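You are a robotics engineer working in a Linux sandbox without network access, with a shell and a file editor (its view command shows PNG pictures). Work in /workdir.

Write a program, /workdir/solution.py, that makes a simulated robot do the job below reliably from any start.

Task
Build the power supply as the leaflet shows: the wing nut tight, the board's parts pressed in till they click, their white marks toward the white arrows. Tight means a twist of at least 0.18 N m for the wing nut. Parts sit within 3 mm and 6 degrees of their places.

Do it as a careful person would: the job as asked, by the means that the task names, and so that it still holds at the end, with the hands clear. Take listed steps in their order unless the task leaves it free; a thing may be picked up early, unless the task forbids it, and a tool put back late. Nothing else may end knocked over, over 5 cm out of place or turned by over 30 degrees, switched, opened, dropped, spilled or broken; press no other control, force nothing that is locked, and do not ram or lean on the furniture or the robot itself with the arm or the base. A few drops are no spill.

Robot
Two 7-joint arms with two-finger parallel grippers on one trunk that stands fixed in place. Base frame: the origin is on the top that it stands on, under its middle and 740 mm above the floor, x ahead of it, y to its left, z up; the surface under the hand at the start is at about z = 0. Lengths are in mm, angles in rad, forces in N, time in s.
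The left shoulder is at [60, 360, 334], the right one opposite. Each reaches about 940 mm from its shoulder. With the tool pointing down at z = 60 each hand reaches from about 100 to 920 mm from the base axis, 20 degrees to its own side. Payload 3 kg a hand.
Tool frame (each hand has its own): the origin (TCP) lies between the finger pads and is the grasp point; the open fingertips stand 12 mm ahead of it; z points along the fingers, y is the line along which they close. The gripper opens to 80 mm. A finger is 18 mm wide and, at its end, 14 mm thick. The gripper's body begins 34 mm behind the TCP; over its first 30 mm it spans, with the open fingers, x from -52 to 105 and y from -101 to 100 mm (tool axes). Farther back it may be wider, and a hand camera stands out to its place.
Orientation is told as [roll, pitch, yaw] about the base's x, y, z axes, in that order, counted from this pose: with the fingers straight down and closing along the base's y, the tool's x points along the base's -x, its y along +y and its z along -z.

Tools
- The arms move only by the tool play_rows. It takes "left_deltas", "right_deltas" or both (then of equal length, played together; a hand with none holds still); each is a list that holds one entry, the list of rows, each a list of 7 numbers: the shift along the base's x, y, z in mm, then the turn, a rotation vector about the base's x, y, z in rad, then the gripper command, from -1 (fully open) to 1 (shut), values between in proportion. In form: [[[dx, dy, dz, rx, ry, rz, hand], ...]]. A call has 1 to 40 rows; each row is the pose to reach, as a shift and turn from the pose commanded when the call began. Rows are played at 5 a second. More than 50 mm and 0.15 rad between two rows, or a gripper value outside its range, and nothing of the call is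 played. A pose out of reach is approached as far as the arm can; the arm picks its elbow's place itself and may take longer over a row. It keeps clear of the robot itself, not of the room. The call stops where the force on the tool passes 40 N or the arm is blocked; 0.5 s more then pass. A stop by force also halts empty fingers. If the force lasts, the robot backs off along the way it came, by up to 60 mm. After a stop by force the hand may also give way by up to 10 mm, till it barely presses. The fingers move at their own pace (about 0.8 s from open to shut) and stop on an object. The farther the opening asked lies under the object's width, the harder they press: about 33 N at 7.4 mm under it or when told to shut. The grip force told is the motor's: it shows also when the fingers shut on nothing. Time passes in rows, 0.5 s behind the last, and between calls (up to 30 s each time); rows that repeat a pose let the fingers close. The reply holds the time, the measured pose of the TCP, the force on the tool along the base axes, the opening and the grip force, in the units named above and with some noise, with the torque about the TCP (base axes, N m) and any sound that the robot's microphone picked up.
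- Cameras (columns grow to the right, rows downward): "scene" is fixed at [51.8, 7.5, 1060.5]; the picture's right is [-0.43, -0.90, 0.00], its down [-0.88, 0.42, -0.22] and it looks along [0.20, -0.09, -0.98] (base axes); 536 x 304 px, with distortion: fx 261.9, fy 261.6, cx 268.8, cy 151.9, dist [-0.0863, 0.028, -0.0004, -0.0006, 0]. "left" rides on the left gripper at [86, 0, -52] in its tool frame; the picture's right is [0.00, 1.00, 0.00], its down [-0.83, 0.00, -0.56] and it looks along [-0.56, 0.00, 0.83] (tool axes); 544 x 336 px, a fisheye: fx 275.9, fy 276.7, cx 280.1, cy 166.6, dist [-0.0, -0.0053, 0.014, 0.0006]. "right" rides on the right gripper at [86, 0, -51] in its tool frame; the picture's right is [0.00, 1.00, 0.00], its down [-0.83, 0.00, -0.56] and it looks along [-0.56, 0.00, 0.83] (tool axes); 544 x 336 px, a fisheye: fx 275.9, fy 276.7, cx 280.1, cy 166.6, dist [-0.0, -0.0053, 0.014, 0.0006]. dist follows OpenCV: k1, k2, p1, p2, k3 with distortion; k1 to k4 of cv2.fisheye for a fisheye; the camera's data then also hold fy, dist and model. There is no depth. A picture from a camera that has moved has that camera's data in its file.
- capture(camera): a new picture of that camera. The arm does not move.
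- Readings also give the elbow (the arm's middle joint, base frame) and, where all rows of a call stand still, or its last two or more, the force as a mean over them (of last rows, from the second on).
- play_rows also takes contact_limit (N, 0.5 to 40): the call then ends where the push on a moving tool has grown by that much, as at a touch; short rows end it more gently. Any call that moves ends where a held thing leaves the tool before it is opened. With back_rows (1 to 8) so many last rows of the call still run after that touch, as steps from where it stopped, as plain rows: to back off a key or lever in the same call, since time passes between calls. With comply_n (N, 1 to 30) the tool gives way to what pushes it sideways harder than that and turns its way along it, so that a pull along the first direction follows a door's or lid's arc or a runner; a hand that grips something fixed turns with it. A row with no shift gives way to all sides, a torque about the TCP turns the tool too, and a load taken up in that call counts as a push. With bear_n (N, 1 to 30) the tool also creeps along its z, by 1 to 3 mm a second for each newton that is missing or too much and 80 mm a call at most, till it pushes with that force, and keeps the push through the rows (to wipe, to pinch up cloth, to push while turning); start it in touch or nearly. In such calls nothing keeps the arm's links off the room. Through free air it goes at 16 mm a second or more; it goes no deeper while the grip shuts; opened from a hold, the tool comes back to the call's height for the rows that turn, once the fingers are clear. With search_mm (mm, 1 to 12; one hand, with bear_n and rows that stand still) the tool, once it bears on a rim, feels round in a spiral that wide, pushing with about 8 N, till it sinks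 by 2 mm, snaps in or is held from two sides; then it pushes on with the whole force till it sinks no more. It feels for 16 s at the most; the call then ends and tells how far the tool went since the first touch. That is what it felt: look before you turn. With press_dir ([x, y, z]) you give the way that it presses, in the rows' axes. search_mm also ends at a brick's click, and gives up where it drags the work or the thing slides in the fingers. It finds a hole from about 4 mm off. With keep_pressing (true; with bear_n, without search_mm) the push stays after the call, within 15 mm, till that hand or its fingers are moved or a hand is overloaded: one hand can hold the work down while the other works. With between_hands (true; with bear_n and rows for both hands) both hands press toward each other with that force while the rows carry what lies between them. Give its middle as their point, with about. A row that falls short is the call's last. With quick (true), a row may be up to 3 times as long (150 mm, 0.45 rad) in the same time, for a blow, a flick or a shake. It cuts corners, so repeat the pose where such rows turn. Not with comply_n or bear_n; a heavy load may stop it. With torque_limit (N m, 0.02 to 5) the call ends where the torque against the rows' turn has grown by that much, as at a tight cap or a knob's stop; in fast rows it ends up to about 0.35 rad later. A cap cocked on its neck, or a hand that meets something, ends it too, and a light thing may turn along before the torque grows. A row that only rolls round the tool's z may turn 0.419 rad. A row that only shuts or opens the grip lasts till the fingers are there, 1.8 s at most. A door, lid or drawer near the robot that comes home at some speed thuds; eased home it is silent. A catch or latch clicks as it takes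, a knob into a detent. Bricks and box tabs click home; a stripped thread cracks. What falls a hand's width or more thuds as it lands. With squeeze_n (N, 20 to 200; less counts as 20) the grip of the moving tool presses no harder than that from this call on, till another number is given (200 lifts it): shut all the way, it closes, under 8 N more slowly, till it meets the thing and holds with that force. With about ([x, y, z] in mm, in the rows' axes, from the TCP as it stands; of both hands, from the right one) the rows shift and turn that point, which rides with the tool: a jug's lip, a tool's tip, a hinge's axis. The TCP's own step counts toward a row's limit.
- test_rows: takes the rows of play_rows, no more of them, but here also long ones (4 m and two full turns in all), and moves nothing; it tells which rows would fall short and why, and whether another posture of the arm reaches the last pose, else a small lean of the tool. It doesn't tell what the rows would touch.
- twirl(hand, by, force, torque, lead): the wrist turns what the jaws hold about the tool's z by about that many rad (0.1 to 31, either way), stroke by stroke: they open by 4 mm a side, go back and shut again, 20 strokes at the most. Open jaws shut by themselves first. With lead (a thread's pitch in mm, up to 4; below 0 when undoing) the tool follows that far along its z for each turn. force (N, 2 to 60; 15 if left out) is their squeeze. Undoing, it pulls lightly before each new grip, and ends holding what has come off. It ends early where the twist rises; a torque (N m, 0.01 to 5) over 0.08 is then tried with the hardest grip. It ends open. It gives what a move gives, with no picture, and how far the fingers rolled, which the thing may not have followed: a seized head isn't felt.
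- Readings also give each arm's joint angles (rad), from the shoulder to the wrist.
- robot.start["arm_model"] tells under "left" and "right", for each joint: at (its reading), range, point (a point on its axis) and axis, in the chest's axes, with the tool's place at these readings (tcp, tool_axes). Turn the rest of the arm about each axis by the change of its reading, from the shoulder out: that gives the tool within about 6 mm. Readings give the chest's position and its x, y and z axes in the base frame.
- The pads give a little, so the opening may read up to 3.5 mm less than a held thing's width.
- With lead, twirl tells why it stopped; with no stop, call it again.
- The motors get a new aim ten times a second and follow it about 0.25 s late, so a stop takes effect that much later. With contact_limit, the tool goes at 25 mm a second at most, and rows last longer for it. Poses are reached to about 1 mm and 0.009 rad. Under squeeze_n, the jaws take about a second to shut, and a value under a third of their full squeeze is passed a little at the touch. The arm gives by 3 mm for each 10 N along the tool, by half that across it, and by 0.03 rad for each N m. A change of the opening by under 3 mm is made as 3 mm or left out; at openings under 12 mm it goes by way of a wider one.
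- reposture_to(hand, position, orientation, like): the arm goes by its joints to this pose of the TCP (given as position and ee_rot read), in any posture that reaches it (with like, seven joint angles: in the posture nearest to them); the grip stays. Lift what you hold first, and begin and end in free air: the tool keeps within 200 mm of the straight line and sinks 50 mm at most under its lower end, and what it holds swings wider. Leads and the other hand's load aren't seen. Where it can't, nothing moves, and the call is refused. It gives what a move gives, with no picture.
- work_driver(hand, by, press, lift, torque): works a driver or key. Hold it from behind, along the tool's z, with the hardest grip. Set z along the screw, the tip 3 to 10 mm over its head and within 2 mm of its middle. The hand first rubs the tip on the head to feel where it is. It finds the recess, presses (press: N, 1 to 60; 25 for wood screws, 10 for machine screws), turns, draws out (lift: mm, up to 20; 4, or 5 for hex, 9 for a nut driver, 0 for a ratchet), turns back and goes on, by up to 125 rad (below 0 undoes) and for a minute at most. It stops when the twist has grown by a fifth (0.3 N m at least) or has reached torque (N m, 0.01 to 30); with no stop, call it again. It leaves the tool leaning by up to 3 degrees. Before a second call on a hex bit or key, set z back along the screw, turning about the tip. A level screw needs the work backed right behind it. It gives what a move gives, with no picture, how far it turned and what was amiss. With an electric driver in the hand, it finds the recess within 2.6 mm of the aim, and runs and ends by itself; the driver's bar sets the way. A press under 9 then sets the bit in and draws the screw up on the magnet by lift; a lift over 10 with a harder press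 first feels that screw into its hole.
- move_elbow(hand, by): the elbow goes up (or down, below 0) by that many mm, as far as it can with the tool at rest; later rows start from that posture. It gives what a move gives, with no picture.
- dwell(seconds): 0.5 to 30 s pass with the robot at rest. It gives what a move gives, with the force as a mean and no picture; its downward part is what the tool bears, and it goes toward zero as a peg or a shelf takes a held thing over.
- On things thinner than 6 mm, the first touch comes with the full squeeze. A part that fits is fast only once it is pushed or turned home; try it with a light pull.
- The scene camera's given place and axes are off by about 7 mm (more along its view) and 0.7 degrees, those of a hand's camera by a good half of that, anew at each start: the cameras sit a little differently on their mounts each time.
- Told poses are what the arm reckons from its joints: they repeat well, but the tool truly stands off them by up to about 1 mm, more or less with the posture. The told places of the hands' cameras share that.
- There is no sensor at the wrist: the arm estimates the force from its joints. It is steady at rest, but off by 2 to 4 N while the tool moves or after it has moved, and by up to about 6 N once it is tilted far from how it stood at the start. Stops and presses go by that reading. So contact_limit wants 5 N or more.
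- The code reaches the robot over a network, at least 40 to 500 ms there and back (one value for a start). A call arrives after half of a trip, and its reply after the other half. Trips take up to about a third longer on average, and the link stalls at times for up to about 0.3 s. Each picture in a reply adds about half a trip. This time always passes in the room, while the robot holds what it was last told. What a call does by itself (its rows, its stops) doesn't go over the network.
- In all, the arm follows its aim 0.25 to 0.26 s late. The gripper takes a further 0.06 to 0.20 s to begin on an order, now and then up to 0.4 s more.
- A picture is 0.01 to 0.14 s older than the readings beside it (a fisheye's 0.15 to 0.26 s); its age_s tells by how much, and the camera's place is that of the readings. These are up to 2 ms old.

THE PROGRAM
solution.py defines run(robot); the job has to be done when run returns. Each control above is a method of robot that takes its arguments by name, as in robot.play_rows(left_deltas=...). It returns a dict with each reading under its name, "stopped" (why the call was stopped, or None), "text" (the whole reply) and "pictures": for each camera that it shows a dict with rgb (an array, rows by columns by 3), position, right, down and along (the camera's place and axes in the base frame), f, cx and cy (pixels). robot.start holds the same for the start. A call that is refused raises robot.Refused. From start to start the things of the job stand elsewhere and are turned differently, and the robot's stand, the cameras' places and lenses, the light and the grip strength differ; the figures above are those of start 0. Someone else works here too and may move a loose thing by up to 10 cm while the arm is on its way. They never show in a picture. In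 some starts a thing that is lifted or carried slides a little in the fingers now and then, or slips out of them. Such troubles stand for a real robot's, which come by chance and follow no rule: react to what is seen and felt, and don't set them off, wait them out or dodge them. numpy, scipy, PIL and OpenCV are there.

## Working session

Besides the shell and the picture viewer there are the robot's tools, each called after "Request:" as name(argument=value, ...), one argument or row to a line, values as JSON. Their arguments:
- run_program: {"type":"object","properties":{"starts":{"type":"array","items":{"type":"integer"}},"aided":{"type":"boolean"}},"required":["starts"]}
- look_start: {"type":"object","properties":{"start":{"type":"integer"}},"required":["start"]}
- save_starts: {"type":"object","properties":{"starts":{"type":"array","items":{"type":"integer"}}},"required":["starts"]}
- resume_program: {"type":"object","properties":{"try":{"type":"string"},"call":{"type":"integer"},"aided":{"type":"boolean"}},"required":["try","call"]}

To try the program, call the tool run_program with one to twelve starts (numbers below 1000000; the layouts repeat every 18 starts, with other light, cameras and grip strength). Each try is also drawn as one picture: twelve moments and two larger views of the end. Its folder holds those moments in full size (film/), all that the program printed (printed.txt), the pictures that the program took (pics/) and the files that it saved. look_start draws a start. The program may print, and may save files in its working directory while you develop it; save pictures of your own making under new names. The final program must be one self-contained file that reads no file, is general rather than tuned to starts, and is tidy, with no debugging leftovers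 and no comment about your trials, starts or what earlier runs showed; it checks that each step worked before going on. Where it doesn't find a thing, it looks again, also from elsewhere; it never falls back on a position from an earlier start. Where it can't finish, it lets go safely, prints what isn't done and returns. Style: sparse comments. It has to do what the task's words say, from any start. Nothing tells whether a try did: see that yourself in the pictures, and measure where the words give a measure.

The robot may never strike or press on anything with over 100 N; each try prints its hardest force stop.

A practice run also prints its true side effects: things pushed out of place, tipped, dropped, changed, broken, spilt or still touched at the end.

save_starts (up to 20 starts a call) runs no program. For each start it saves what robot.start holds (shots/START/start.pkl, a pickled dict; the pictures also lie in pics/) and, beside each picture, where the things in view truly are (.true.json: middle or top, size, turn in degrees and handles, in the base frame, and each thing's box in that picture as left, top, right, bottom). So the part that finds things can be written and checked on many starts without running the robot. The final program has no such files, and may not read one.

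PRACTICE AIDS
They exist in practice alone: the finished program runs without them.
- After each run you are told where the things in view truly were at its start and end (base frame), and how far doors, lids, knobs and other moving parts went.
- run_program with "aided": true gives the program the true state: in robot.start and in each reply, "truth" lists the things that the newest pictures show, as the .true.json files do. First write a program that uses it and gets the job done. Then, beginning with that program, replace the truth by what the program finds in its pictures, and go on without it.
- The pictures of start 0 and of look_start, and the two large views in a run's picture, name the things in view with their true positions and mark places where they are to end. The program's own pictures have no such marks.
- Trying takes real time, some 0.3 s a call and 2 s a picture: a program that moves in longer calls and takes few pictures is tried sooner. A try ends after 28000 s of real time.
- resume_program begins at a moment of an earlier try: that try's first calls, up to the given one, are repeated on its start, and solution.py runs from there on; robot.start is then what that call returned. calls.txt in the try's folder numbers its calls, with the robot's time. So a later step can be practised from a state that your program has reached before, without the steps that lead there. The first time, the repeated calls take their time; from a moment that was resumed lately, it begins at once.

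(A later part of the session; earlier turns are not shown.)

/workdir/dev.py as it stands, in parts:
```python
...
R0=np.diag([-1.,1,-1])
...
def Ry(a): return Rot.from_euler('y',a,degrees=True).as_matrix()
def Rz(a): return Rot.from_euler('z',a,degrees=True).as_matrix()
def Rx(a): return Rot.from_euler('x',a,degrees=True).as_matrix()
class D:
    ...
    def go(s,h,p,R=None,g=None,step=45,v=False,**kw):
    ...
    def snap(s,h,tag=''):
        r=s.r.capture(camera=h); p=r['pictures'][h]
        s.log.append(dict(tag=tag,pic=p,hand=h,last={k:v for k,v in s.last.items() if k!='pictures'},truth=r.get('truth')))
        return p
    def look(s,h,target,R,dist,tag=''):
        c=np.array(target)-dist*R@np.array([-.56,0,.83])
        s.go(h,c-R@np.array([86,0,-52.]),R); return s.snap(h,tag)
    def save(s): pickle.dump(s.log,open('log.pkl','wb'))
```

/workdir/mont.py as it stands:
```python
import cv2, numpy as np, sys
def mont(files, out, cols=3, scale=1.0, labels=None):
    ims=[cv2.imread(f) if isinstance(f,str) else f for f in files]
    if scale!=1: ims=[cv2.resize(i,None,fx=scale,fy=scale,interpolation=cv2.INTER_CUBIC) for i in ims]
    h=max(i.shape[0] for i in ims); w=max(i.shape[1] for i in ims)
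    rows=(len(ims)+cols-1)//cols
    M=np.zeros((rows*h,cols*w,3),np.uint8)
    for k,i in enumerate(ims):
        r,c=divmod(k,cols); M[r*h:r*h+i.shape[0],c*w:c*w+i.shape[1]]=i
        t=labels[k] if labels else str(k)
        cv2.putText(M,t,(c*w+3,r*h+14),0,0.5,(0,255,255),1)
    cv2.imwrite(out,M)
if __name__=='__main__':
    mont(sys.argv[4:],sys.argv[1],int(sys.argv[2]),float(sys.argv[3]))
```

Request:
run_program(
  starts=[0],
  aided=true,
)

```text
start 0: the program ran to its end; ended at 175 s after 92 calls; force stops 0; side effects: none; picture: runs/005_start0/film.png
truly, at the start (base frame, mm): transformer seat middle [231.0, 24.0, 8.0], turned 139.0 degrees; toroid transformer middle [536.0, 197.0, 14.0], turned 49.0 degrees; clamp disc middle [346.0, 183.0, 8.0], turned -91.0 degrees; wing nut middle [184.0, 117.0, 7.0], turned -140.0 degrees; can capacitor middle [512.0, -295.0, 13.0], turned -115.0 degrees; can capacitor middle [538.0, -52.0, 13.0], turned 71.0 degrees; regulator card middle [417.0, -403.0, 35.0], turned -90.0 degrees; heat sink middle [320.0, -553.0, 11.0], turned -148.0 degrees; cartridge fuse middle [486.0, -549.0, 5.0], turned -155.0 degrees; plug-in relay middle [264.0, -340.0, 14.0], turned 25.0 degrees; pointer knob middle [462.0, -286.0, 10.0], turned -93.0 degrees; terminal plug middle [552.0, -516.0, 8.0], turned -17.0 degrees; power supply leaflet middle [671.0, -143.0, 133.0], turned -88.0 degrees; parts holder middle [420.0, -431.0, 11.0], turned -90.0 degrees; power supply chassis middle [385.0, -80.0, 30.0], turned -90.0 degrees
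truly, at the end (base frame, mm): transformer seat middle [231.0, 24.0, 8.0], turned 139.0 degrees; toroid transformer middle [536.0, 197.0, 14.0], turned 49.0 degrees; clamp disc middle [346.0, 183.0, 8.0], turned -91.0 degrees; wing nut middle [184.0, 117.0, 7.0], turned -140.0 degrees; can capacitor middle [512.0, -295.0, 13.0], turned -115.0 degrees; can capacitor middle [538.0, -52.0, 13.0], turned 71.0 degrees; regulator card middle [417.0, -403.0, 35.0], turned -90.0 degrees; heat sink middle [320.0, -553.0, 11.0], turned -148.0 degrees; cartridge fuse middle [486.0, -549.0, 5.0], turned -155.0 degrees; plug-in relay middle [264.0, -340.0, 14.0], turned 25.0 degrees; pointer knob middle [462.0, -286.0, 10.0], turned -93.0 degrees; terminal plug middle [552.0, -516.0, 8.0], turned -17.0 degrees; power supply chassis middle [385.0, -80.0, 30.0], turned -90.0 degrees; power supply leaflet middle [671.0, -143.0, 133.0], turned -88.0 degrees
': [231.0, 24.0, 8.0], 'size': [58.0, 58.0, 16.0], 'yaw': 139.0, 'tilt': 0, 'foot_top_z': [0.0, 16.0]}, {'name': 'toroid transformer', 'centre': [536.0, 197.0, 14.0], 'size': [58.0, 58.0, 28.0], 'yaw': 49.0, 'tilt': 0, 'foot_top_z': [0.0, 28.0]}, {'name': 'clamp disc', 'centre': [346.0, 183.0, 8.0], 'size': [50.0, 50.0, 15.0], 'yaw': -91.0, 'tilt': 0, 'foot_top_z': [0.0, 15.0]}, {'name': 'wing nut', 'centre': [184.0, 117.0, 7.0], 'size': [34.0, 14.0, 17.0], 'yaw': -140.0, 'tilt': 90, 'foot_top_z': [0.0, 14.0]}, {'name': 'can capacitor', 'centre': [512.0, -295.0, 13.0], 'size': [25.0, 25.0, 47.0], 'yaw': -115.0, 'tilt': 90, 'foot_top_z': [0.0, 25.0]}, {'name': 'can capacitor', 'centre': [538.0, -52.0, 13.0], 'size': [25.0, 25.0, 47.0], 'yaw': 71.0, 'tilt': 90, 'foot_top_z': [0.0, 25.0]}, {'name': 'regulator card', 'centre': [417.0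, -403.0, 35.0], 'size': [44.0, 6.0, 42.0], 'yaw': -90.0, 'tilt': 2, 'foot_top_z': [14.0, 56.0]}, {'name': 'heat sink', 'centre': [320.0, -553.0, 11.0], 'size': [30.0, 21.0, 30.0], 'yaw': -148.0, 'tilt': 90, 'foot_top_z': [0.0, 21.0]}, {'name': 'cartridge fuse', 'centre': [486.0, -549.0, 5.0], 'size': [38.0, 10.0, 10.0], 'yaw': -155.0, 'tilt': 0, 'foot_top_z': [0.0, 10.0]}, {'name': 'plug-in relay', 'centre': [264.0, -340.0, 14.0], 'size': [28.0, 28.0, 36.0], 'yaw': 25.0, 'tilt': 90, 'foot_top_z': [0.0, 28.0]}, {'name': 'pointer knob', 'centre': [462.0, -286.0, 10.0], 'size': [24.0, 24.0, 20.0], 'yaw': -93.0, 'tilt': 0, 'foot_top_z': [0.0, 20.0]}, {'name': 'terminal plug', 'centre': [552.0, -516.0, 8.0], 'size': [24.0, 15.0, 26.0], 'yaw': -17.0, 'tilt': 90, 'foot_top_z': [0.0, 15.0]}, {'name': 'parts holder', 'centre': [420.0, -431.0, 11.0], 'size': [230.0, 52.0, 22.0], 'yaw': -90.0, 'tilt': 0, 'foot_top_z': [0.0, 22.0]}, {'name': 'power supply chassis', 'centre': [385.0, -80.0, 30.0], 'size': [320.0, 150.0, 59.0], 'yaw': -90.0, 'tilt': 0, 'foot_top_z': [0.0, 59.0]}], 'pictures': {}}
right [ 380 -150  250] err [66.6 40.1 98.4] 0.339 F [-2.0, 0.5, -1.2] w 79.9 0.0 q [-0.941, -1.065, 1.154, 2.25, 0.929, 1.538, -0.487] {}
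right [ 380 -150  250] err [66.6 40.4 97.9] 0.338 F [-0.3, -0.7, -1.9] w 79.9 0.0 q [-0.754, -0.747, 1.121, 2.278, 0.686, 1.318, -1.878] {}
right [ 380 -150  250] err [66.6 40.4 98.3] 0.337 F [-0.4, -0.8, -1.6] w 0.0 23.6 q [-0.752, -0.747, 1.121, 2.278, 0.684, 1.319, -1.876] {}
right [ 380 -150  250] err [66.7 40.4 98.4] 0.337 F [-0.3, -0.6, -1.5] w 0.0 23.2 q [-0.752, -0.747, 1.121, 2.278, 0.684, 1.319, -1.876] {}
```

```bash
cd /workdir; cut -c1-400 runs/005_start0/printed.txt; ls runs/005_start0; python3 - <<'E'
import cv2,pickle,numpy as np
from mont import mont
L=pickle.load(open('runs/005_start0/log.pkl','rb'))
def crop(e,s=70):
    im=cv2.rotate(e['pic']['rgb'][...,::-1].copy(),cv2.ROTATE_180); cx,cy=544-280,336-167
    return cv2.resize(im[cy-s:cy+s,cx-s:cx+s],(320,320),interpolation=cv2.INTER_CUBIC)
P=[e for e in L if e['tag'] not in('grip','shut')]
mont([crop(e,58 if e['tag'] not in('seat','disc','transformer','card') else 75) for e in P],'tmp/a.png',6,1,[e['tag'] for e in P])
mont([cv2.rotate(e['pic']['rgb'][...,::-1].copy(),cv2.ROTATE_180) for e in L if e['tag'] in('grip','shut')],'tmp/b.png',2,1.3)
E
```

```text
right [ 264. -340.  170.] err [56.4 15.1  0.1] 0.004 F [0.1, -0.2, -2.1] w 79.9 0.1 q [-0.757, -1.19, 1.229, 3.032, 1.192, 1.23, -0.646] {}
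right [ 266.8 -355.8   65.8] err [54.5 29.7 98.1] 1.319 F [0.1, -0.2, -2.3] w 79.9 0.0 q [-0.778, -1.194, 1.265, 3.03, 1.227, 1.232, -0.59] {}
right [ 279.  -345.5   65.8] err [54.3 29.9 98.4] 1.318 F [-0.4, 0.0, -1.4] w 79.9 0.0 q [-0.756, -1.044, 1.227, 2.998, 1.159, 1.101, -1.574] {}
right [ 276.3 -329.7   65.8] err [54.  30.3 98.6] 1.32 F [-1.0, 0.4, -2.3] w 79.9 0.2 q [-0.63, -0.922, 1.147, 3.011, 1.065, 0.983, -2.503] {}
right [ 261.2 -324.2   65.8] err [54.4 30.  98.8] 1.32 F [-1.5, 0.9, -1.9] w 79.9 0.0 q [-0.637, -1.15, 1.244, 3.032, 1.197, 1.189, -3.588] {}
right [ 249.  -334.5   65.8] err [66.6 40.4 98.8] 0.331 F [0.5, 0.5, -3.2] w 79.9 0.1 q [-0.63, -1.131, 1.234, 3.033, 1.187, 1.171, -3.643] {}
right [ 264. -340.  170.] err [66.3 40.5 98.3] 0.337 F [-0.4, -0.3, -1.9] w 79.9 0.1 q [-0.754, -1.335, 0.941, 2.885, 0.913, 1.487, -0.883] {}
right [ 350 -400  300] err [66.9 40.6 98.3] 0.339 F [-1.7, -0.1, -3.1] w 79.9 0.0 q [-1.063, -0.99, 0.773, 2.457, 0.63, 1.518, -0.944] {}
{'stopped': None, 'text': 'left hand would fall short: row 2 (row 2: the arm is stretched; short by 421.0 mm and 0.0 rad; no clear posture reaches the last pose from here)', 'left hand would fall short': 'row 2 (row 2: the arm is stretched; short by 421.0 mm and 0.0 rad; no clear posture reaches the last pose from here)', 'truth': [{'name': 'transformer seat', 'centre': [231.0, 24.0, 8.0], 'size':
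right [ 380 -150  250] err [66.6 40.1 98.4] 0.339 F [-2.0, 0.5, -1.2] w 79.9 0.0 q [-0.941, -1.065, 1.154, 2.25, 0.929, 1.538, -0.487] {}
right [ 380 -150  250] err [66.6 40.4 97.9] 0.338 F [-0.3, -0.7, -1.9] w 79.9 0.0 q [-0.754, -0.747, 1.121, 2.278, 0.686, 1.318, -1.878] {}
right [ 380 -150  250] err [66.6 40.4 98.3] 0.337 F [-0.4, -0.8, -1.6] w 0.0 23.6 q [-0.752, -0.747, 1.121, 2.278, 0.684, 1.319, -1.876] {}
right [ 380 -150  250] err [66.7 40.4 98.4] 0.337 F [-0.3, -0.6, -1.5] w 0.0 23.2 q [-0.752, -0.747, 1.121, 2.278, 0.684, 1.319, -1.876] {}
calls.txt
film
film.png
log.pkl
pics
printed.txt
solution.py
```

View /workdir/tmp/a.png

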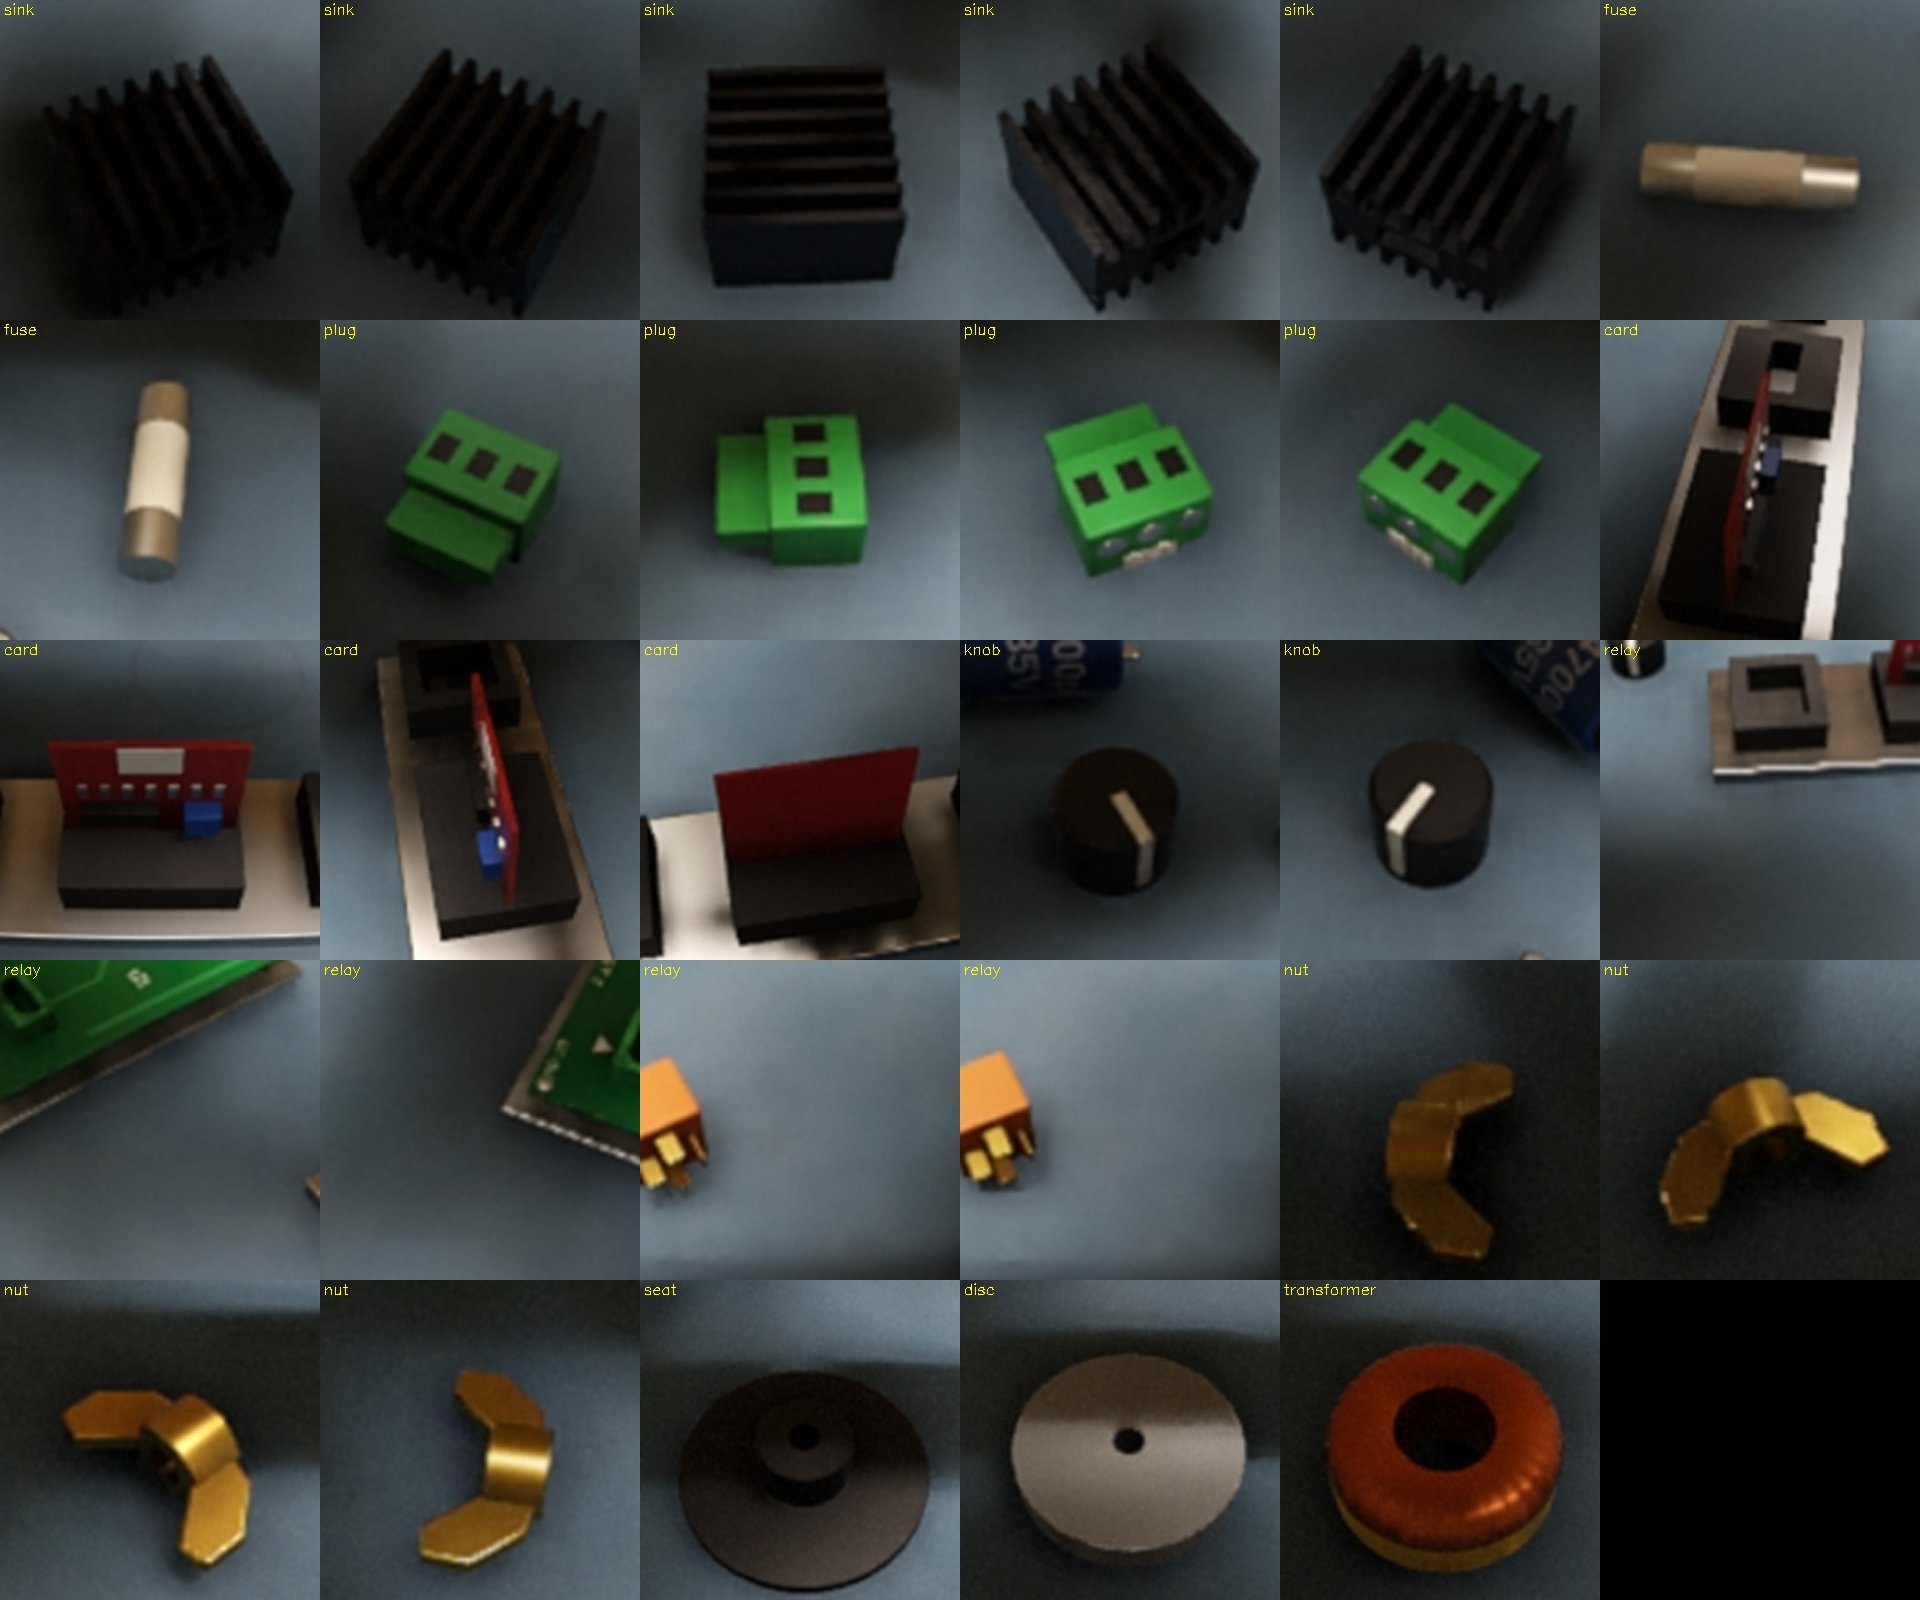

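View /workdir/tmp/b.png

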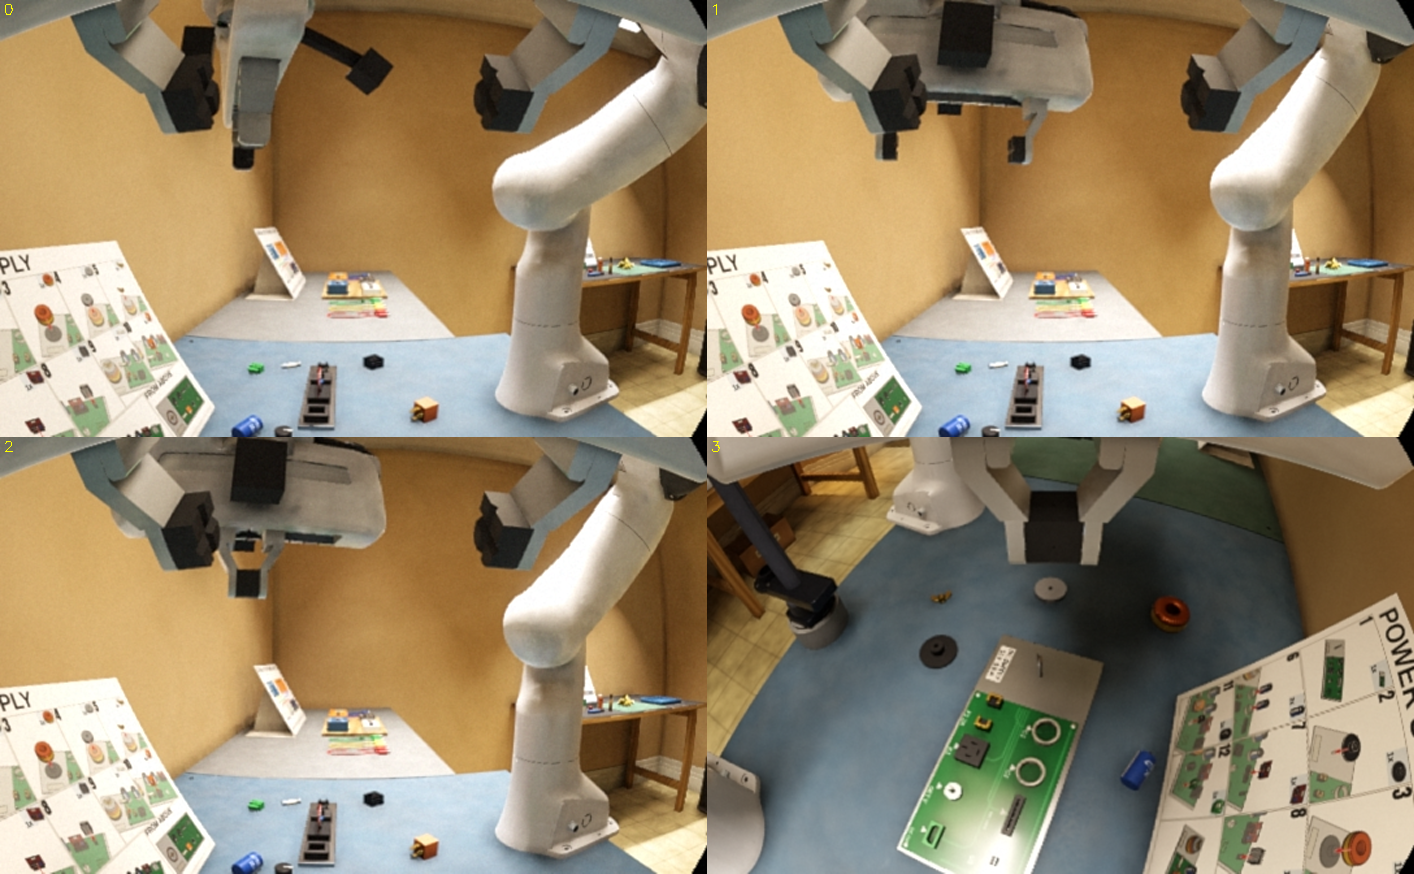

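```bash
cd /workdir
cat > kin0.py <<'E'
import numpy as np, pickle
from scipy.spatial.transform import Rotation as Rot
d=pickle.load(open('shots/0/start.pkl','rb'))
def fk(m,q):
    R=np.eye(3); t=np.zeros(3); P=[];A=[]
    for p,a,q0,qq in zip(m['point'],m['axis'],m['at'],q):
        p=np.array(p);a=np.array(a)/np.linalg.norm(a)
        P.append(R@p+t);A.append(R@a)
        Q=Rot.from_rotvec(a*(qq-q0)).as_matrix()
        t=t+R@(p-Q@p);R=R@Q
    return R@m['tcp']+t,R@np.array(m['tool_axes']).T,np.array(P),np.array(A)
if __name__=='__main__':
  np.set_printoptions(precision=3,suppress=True)
  for s in (0,5):
    d=pickle.load(open(f'shots/{s}/start.pkl','rb'))
    for h in('left','right'):
        p,R,P,A=fk(d['arm_model'][h],np.zeros(7)); print(h,p,R,np.c_[P,A],sep='\n')
  d=pickle.load(open('shots/0/start.pkl','rb'))
  L=pickle.load(open('runs/005_start0/log.pkl','rb'))
  for e in L[::4]:
    h=e['hand'];p,R,P,A=fk(d['arm_model'][h],e['last'][h+'_joint angles']); print(p+[0,0,334]-e['last'][h+'_position'], P[3]+[0,0,334]-e['last'][h+'_elbow'])
E
python3 kin0.py
```

```text
left
[-28.043 359.929 906.981]
[[ 1. -0. -0.]
 [ 0.  1.  0.]
 [ 0. -0.  1.]]
[[ 60.    360.      0.      0.      0.     -1.   ]
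 [ 60.    360.      0.     -0.      1.      0.   ]
 [ 60.027 360.039 316.01   -0.     -0.     -1.   ]
 [142.517 359.977 315.971  -0.      1.      0.   ]
 [ 59.998 359.939 699.968   0.      0.     -1.   ]
 [ 59.998 359.939 699.968  -0.      1.      0.   ]
 [-28.069 359.937 806.981   0.     -0.     -1.   ]]
right
[ -27.877 -360.008  906.923]
[[ 1. -0.  0.]
 [ 0.  1. -0.]
 [-0.  0.  1.]]
[[  60.    -360.       0.       0.       0.       1.   ]
 [  60.    -360.       0.       0.       1.       0.   ]
 [  60.007 -360.004  316.071    0.      -0.       1.   ]
 [ 142.543 -360.019  315.998    0.       1.      -0.   ]
 [  60.124 -359.968  699.951    0.       0.       1.   ]
 [  60.124 -359.968  699.951   -0.       1.      -0.   ]
 [ -27.878 -359.967  806.922    0.      -0.       1.   ]]
left
[-27.982 359.985 907.053]
[[ 1.  0. -0.]
 [-0.  1. -0.]
 [ 0.  0.  1.]]
[[ 60.    360.      0.      0.      0.     -1.   ]
 [ 60.    360.      0.      0.      1.      0.   ]
 [ 59.997 359.991 316.016  -0.      0.     -1.   ]
 [142.483 360.026 316.04    0.      1.     -0.   ]
 [ 60.037 359.97  700.053  -0.     -0.     -1.   ]
 [ 60.037 359.97  700.053   0.      1.     -0.   ]
 [-28.019 359.998 807.053   0.      0.     -1.   ]]
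right
[ -28.093 -360.024  906.989]
[[ 1.  0. -0.]
 [-0.  1. -0.]
 [ 0.  0.  1.]]
[[  60.    -360.       0.       0.       0.       1.   ]
 [  60.    -360.       0.       0.       1.       0.   ]
 [  60.031 -359.994  316.003   -0.      -0.       1.   ]
 [ 142.472 -360.005  316.029   -0.       1.       0.   ]
 [  59.938 -360.011  700.02    -0.      -0.       1.   ]
 [  59.938 -360.011  700.02    -0.       1.       0.   ]
 [ -28.053 -360.097  806.989   -0.      -0.       1.   ]]
[ 0.256 -0.334  0.412] [-0.549  0.458  0.252]
[ 0.104 -0.73   0.267] [-0.665 -0.036 -0.43 ]
[ 0.141 -0.344  0.49 ] [-0.067 -0.256 -0.309]
[ 0.208  0.696 -0.083] [ 0.023 -0.052  0.808]
[ 0.104 -0.157  0.052] [-0.064  0.256  0.073]
[-0.348  0.203 -0.366] [ 0.251 -0.027  0.278]
[ 0.18  -0.488 -0.018] [-0.138  0.354  0.201]
[ 0.356 -0.026  0.202] [0.112 0.325 0.521]
[-0.488  0.705 -0.445] [0.32  0.063 0.351]
```

```bash
cd /workdir; cat > kin1.py <<'E'
class Kin:
    def __init__(s,model,chest):
        pts=np.array(model['point'],float)+chest; ax=np.array(model['axis'],float); ax/=np.linalg.norm(ax,axis=1)[:,None]
        s.pts,s.ax,s.at=pts,ax,np.array(model['at']); s.lo,s.hi=np.array(model['range']).T
        s.tcp=np.array(model['tcp'])+chest; s.Rt=Rot.from_matrix(np.array(model['tool_axes']).T).as_matrix()
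        s.K=np.array([np.cross(np.eye(3),a) for a in ax])
    def fk(s,q):
        q=np.atleast_2d(q); n=len(q); R=np.tile(np.eye(3),(n,1,1)); t=np.zeros((n,3)); P=np.zeros((n,7,3)); A=P.copy()
        for j in range(7):
            P[:,j]=R@s.pts[j]+t; A[:,j]=R@s.ax[j]
            a=(q[:,j]-s.at[j])[:,None,None]; K=s.K[j]
            R=R@(np.eye(3)+np.sin(a)*K+(1-np.cos(a))*(K@K)); t=P[:,j]-R@s.pts[j]
        return R@s.tcp+t,R@s.Rt,P,A
    def ik(s,p,R,q,iters=60,margin=.05):
        q=np.atleast_2d(q).copy()
        for _ in range(iters):
            t,Q,P,A=s.fk(q)
            e=np.concatenate([(p-t)/400,Rot.from_matrix(R@Q.transpose(0,2,1)).as_rotvec()],1)
            J=np.concatenate([np.cross(A,t[:,None]-P)/400,A],2)
            dq=(J@np.linalg.solve(J.transpose(0,2,1)@J+1e-3*np.eye(6),e[...,None]))[...,0]
            dq*=np.minimum(1,.5/(np.abs(dq).max(1,keepdims=True)+1e-9))
            q=np.clip(q+dq,s.lo+margin,s.hi-margin)
        return q,np.linalg.norm(e,axis=1)<1e-3
    def best(s,p,R,ref=None):
        rng=np.random.default_rng(0)
        q,ok=s.ik(p,R,rng.uniform(s.lo,s.hi,(300,7))); q=q[ok]
        if not len(q): return None
        m=np.minimum(q-s.lo,s.hi-q); P=s.fk(q)[2]
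        c=(np.maximum(0,.6-m)**2).sum(1)*10+.1*(q[:,[0,2,4]]**2).sum(1)+np.maximum(0,500-P[:,3,2])/100
        if ref is not None: c+=.1*((q-ref)**2).sum(1)
        return q[np.argmin(c)]
def R2rpy(R): return [float(x) for x in Rot.from_matrix(R@R0).as_euler('xyz')]
def frame(z,x):
    z=np.array(z,float)/np.linalg.norm(z); x=np.array(x,float); x=x-z*(x@z); x/=np.linalg.norm(x); return np.c_[x,np.cross(z,x),z]
def repost(d,h,p,R,q=None):
    if not hasattr(d,'kin'): d.kin={k:Kin(d.r.start['arm_model'][k],np.array(d.r.start['chest position'])) for k in('left','right')}
    if q is None: q=d.kin[h].best(np.array(p),R)
    t=d.last['time']
    try:
        r=d.r.reposture_to(hand=h,position=[float(x) for x in p],orientation=R2rpy(R),like=[float(x) for x in q])
    except d.r.Refused as e:
        print('REFUSED',e,q.round(2)); return None
    d.last=r; d.cmd[h]=[np.array(p,float),R]
    print('repost',h,round(r['time']-t,1),'s',(np.array(r[h+'_position'])-p).round(1),q.round(2),(r[h+'_joint angles']-q).round(2),r['stopped'],{k:v for k,v in r.items() if not k.startswith(('left','right','chest')) and k not in('text','truth','pictures','time') and v is not None})
    return r
E
cat > exp.py <<'E'
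def run(robot):
    d=D(robot)
    d.go('left',[620,-70,350],R0); d.go('left',[350,200,300],R0)
    M=np.array([300,0,220.]); s=np.sqrt(.5)
    zA=np.array([0,-s,-s]); zB=np.array([0,s,-s])
    RA=frame(zA,zB)
    repost(d,'left',M,RA); d.go('left',M,RA,g=.25)
    def test(RB):
        rows=[[*(zB*k),0,0,0,0] for k in range(2,122,4)]
        rows=[[float(x) for x in r] for r in rows]
        print(robot.test_rows(right_deltas=[rows])['text'])
    for name,RB in (('par',frame(zB,zA)),('perp+',frame(zB,[1,0,0])),('perp-',frame(zB,[-1,0,0]))):
        print(name)
        if repost(d,'right',M-110*zB,RB) is None: continue
        d.go('right',M-110*zB,RB,g=0)
        test(RB)
        for off in (40,28,22):
            d.go('right',M-off*zB,RB,step=10,v=True,contact_limit=8)
        d.snap('right',name); d.snap('left',name); d.snap('scene',name)
        d.go('right',M-110*zB,RB)
    repost(d,'right',[380,-330,250],R0)
    repost(d,'left',[330,0,250],R0); d.go('left',[330,0,250],R0,g=-1)
    d.look('right',[330,0,290],Rz(90)@Ry(-56)@R0,230,'grip')
    d.go('left',[330,0,250],Rz(-90)@R0); d.snap('right','grip')
    d.go('left',[330,0,250],Rz(-45)@R0); d.snap('right','grip')
    d.go('left',[330,0,250],Rz(90)@R0); d.snap('right','grip')
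    d.go('left',[330,0,250],Rz(0)@R0)
    d.go('left',[330,0,250],Rx(-90)@R0); d.snap('right','grip')
    d.go('left',[330,0,250],Rz(0)@R0,g=0)
    d.look('right',[330,0,250],Rz(90)@Ry(-56)@R0,200,'grip')
    d.save()
E
cat dev.py kin1.py exp.py > solution.py
```

```text
(no output)
```

Request:
run_program(
  starts=[0],
  aided=true,
)

```text
start 0: the program ran to its end; ended at 99 s after 51 calls; force stops 0; side effects: none; picture: runs/006_start0/film.png
truly, at the start (base frame, mm): transformer seat middle [231.0, 24.0, 8.0], turned 139.0 degrees; toroid transformer middle [536.0, 197.0, 14.0], turned 49.0 degrees; clamp disc middle [346.0, 183.0, 8.0], turned -91.0 degrees; wing nut middle [184.0, 117.0, 7.0], turned -140.0 degrees; can capacitor middle [512.0, -295.0, 13.0], turned -115.0 degrees; can capacitor middle [538.0, -52.0, 13.0], turned 71.0 degrees; regulator card middle [417.0, -403.0, 35.0], turned -90.0 degrees; heat sink middle [320.0, -553.0, 11.0], turned -148.0 degrees; cartridge fuse middle [486.0, -549.0, 5.0], turned -155.0 degrees; plug-in relay middle [264.0, -340.0, 14.0], turned 25.0 degrees; pointer knob middle [462.0, -286.0, 10.0], turned -93.0 degrees; terminal plug middle [552.0, -516.0, 8.0], turned -17.0 degrees; power supply leaflet middle [671.0, -143.0, 133.0], turned -88.0 degrees; parts holder middle [420.0, -431.0, 11.0], turned -90.0 degrees; power supply chassis middle [385.0, -80.0, 30.0], turned -90.0 degrees
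truly, at the end (base frame, mm): transformer seat middle [231.0, 24.0, 8.0], turned 139.0 degrees; toroid transformer middle [536.0, 197.0, 14.0], turned 49.0 degrees; clamp disc middle [346.0, 183.0, 8.0], turned -91.0 degrees; wing nut middle [184.0, 117.0, 7.0], turned -140.0 degrees; can capacitor middle [512.0, -295.0, 13.0], turned -115.0 degrees; can capacitor middle [538.0, -52.0, 13.0], turned 71.0 degrees; regulator card middle [417.0, -403.0, 35.0], turned -90.0 degrees; heat sink middle [320.0, -553.0, 11.0], turned -148.0 degrees; cartridge fuse middle [486.0, -549.0, 5.0], turned -155.0 degrees; plug-in relay middle [264.0, -340.0, 14.0], turned 25.0 degrees; pointer knob middle [462.0, -286.0, 10.0], turned -93.0 degrees; terminal plug middle [552.0, -516.0, 8.0], turned -17.0 degrees; power supply chassis middle [385.0, -80.0, 30.0], turned -90.0 degrees; power supply leaflet middle [671.0, -143.0, 133.0], turned -88.0 degrees; parts holder middle [420.0, -431.0, 11.0], turned -90.0 degrees
repost left 4.8 s [0.4 0.2 0.1] [ 0.74 -0.25  0.23  2.75  1.71  0.46 -2.14] [-0.  0.  0.  0.  0.  0.  0.] None {}
par
repost right 3.2 s [ 0.3 -0.  -0.1] [-0.01 -0.89  0.67  2.92  1.47  1.13 -1.84] [-0.02 -0.01  0.02 -0.    0.01  0.02 -0.01] None {}
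every row is in reach
right [300.  -28.3 248.3] err [-0.5  0.1  0. ] 0.002 F [-3.0, -2.8, -2.6] w 40.0 0.0 q [-0.075, -0.698, 0.934, 2.845, 1.707, 0.972, -1.96] {}
right [300.  -19.8 239.8] err [ 0. -0.  0.] 0.003 F [-2.7, -1.6, -2.7] w 40.0 0.0 q [-0.094, -0.656, 0.977, 2.826, 1.742, 0.939, -1.986] {}
right [300.  -15.6 235.6] err [ 0.  -0.6 -0.3] 0.002 F [-3.2, -2.0, -3.0] w 40.0 0.0 q [-0.105, -0.634, 1.0, 2.817, 1.759, 0.923, -2.0] {}
perp+
repost right 2.9 s [ 0.4 -0.   0.3] [ 0.97 -0.73 -0.21  2.98  0.96  0.49 -3.16] [ 0.01 -0.   -0.02  0.   -0.02 -0.01  0.01] None {}
every row is in reach
right [300.  -28.3 248.3] err [-0.2 -0.1 -0.3] 0.003 F [-2.7, -0.7, -2.1] w 40.0 0.3 q [1.309, -0.44, -0.37, 2.848, 1.405, 0.293, -3.52] {}
right [300.  -19.8 239.8] err [ 0.4 -0.  -0.1] 0.003 F [-1.7, -1.7, -1.7] w 40.0 0.0 q [1.339, -0.386, -0.382, 2.815, 1.496, 0.295, -3.599] {}
right [300.  -15.6 235.6] err [-0.5 -0.   0.1] 0.004 F [-4.9, -2.9, -3.3] w 40.0 0.1 q [1.351, -0.36, -0.384, 2.801, 1.543, 0.297, -3.637] {}
perp-
repost right 5.0 s [ 0.  -0.1 -0.4] [-0.04 -0.91  0.69  2.91  1.48  1.15 -0.28] [-0.02 -0.01  0.01  0.    0.01  0.02 -0.  ] None {}
every row is in reach
right [300.  -28.3 248.3] err [-0.1 -0.1  0.2] 0.004 F [-5.6, -0.7, -2.3] w 40.0 0.0 q [-0.098, -0.719, 0.953, 2.847, 1.717, 0.993, -0.386] {}
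right [300.  -19.8 239.8] err [-0.3 -0.  -0.2] 0.004 F [-4.7, -0.1, -2.9] w 40.0 0.0 q [-0.115, -0.679, 0.998, 2.827, 1.754, 0.96, -0.41] {}
right [300.  -15.6 235.6] err [-0.5 -0.2  0.1] 0.005 F [-4.0, -0.8, -2.5] w 40.0 0.1 q [-0.124, -0.66, 1.021, 2.819, 1.772, 0.944, -0.421] {}
repost right 2.6 s [ 0.1 -0.2  0.1] [-0.96 -1.15  1.06  2.8   0.96  1.33 -0.65] [ 0.04  0.07 -0.03  0.01 -0.05 -0.06  0.04] None {}
repost left 5.1 s [-0.1  0.1 -0.4] [ 0.44 -0.2   0.48  2.5   0.13  0.82  0.83] [-0.02 -0.    0.02  0.    0.01 -0.01 -0.01] None {}
```

```bash
cd /workdir; python3 - <<'E'
import cv2,pickle,numpy as np
from mont import mont
L=pickle.load(open('runs/006_start0/log.pkl','rb'))
f=lambda e:cv2.rotate(e['pic']['rgb'][...,::-1].copy(),cv2.ROTATE_180)
mont([f(e) for e in L if e['tag']!='grip'][:6],'tmp/a.png',3,1)
mont([f(e) for e in L if e['tag']=='grip'],'tmp/b.png',2,1.6)
E
```

```text
(no output)
```

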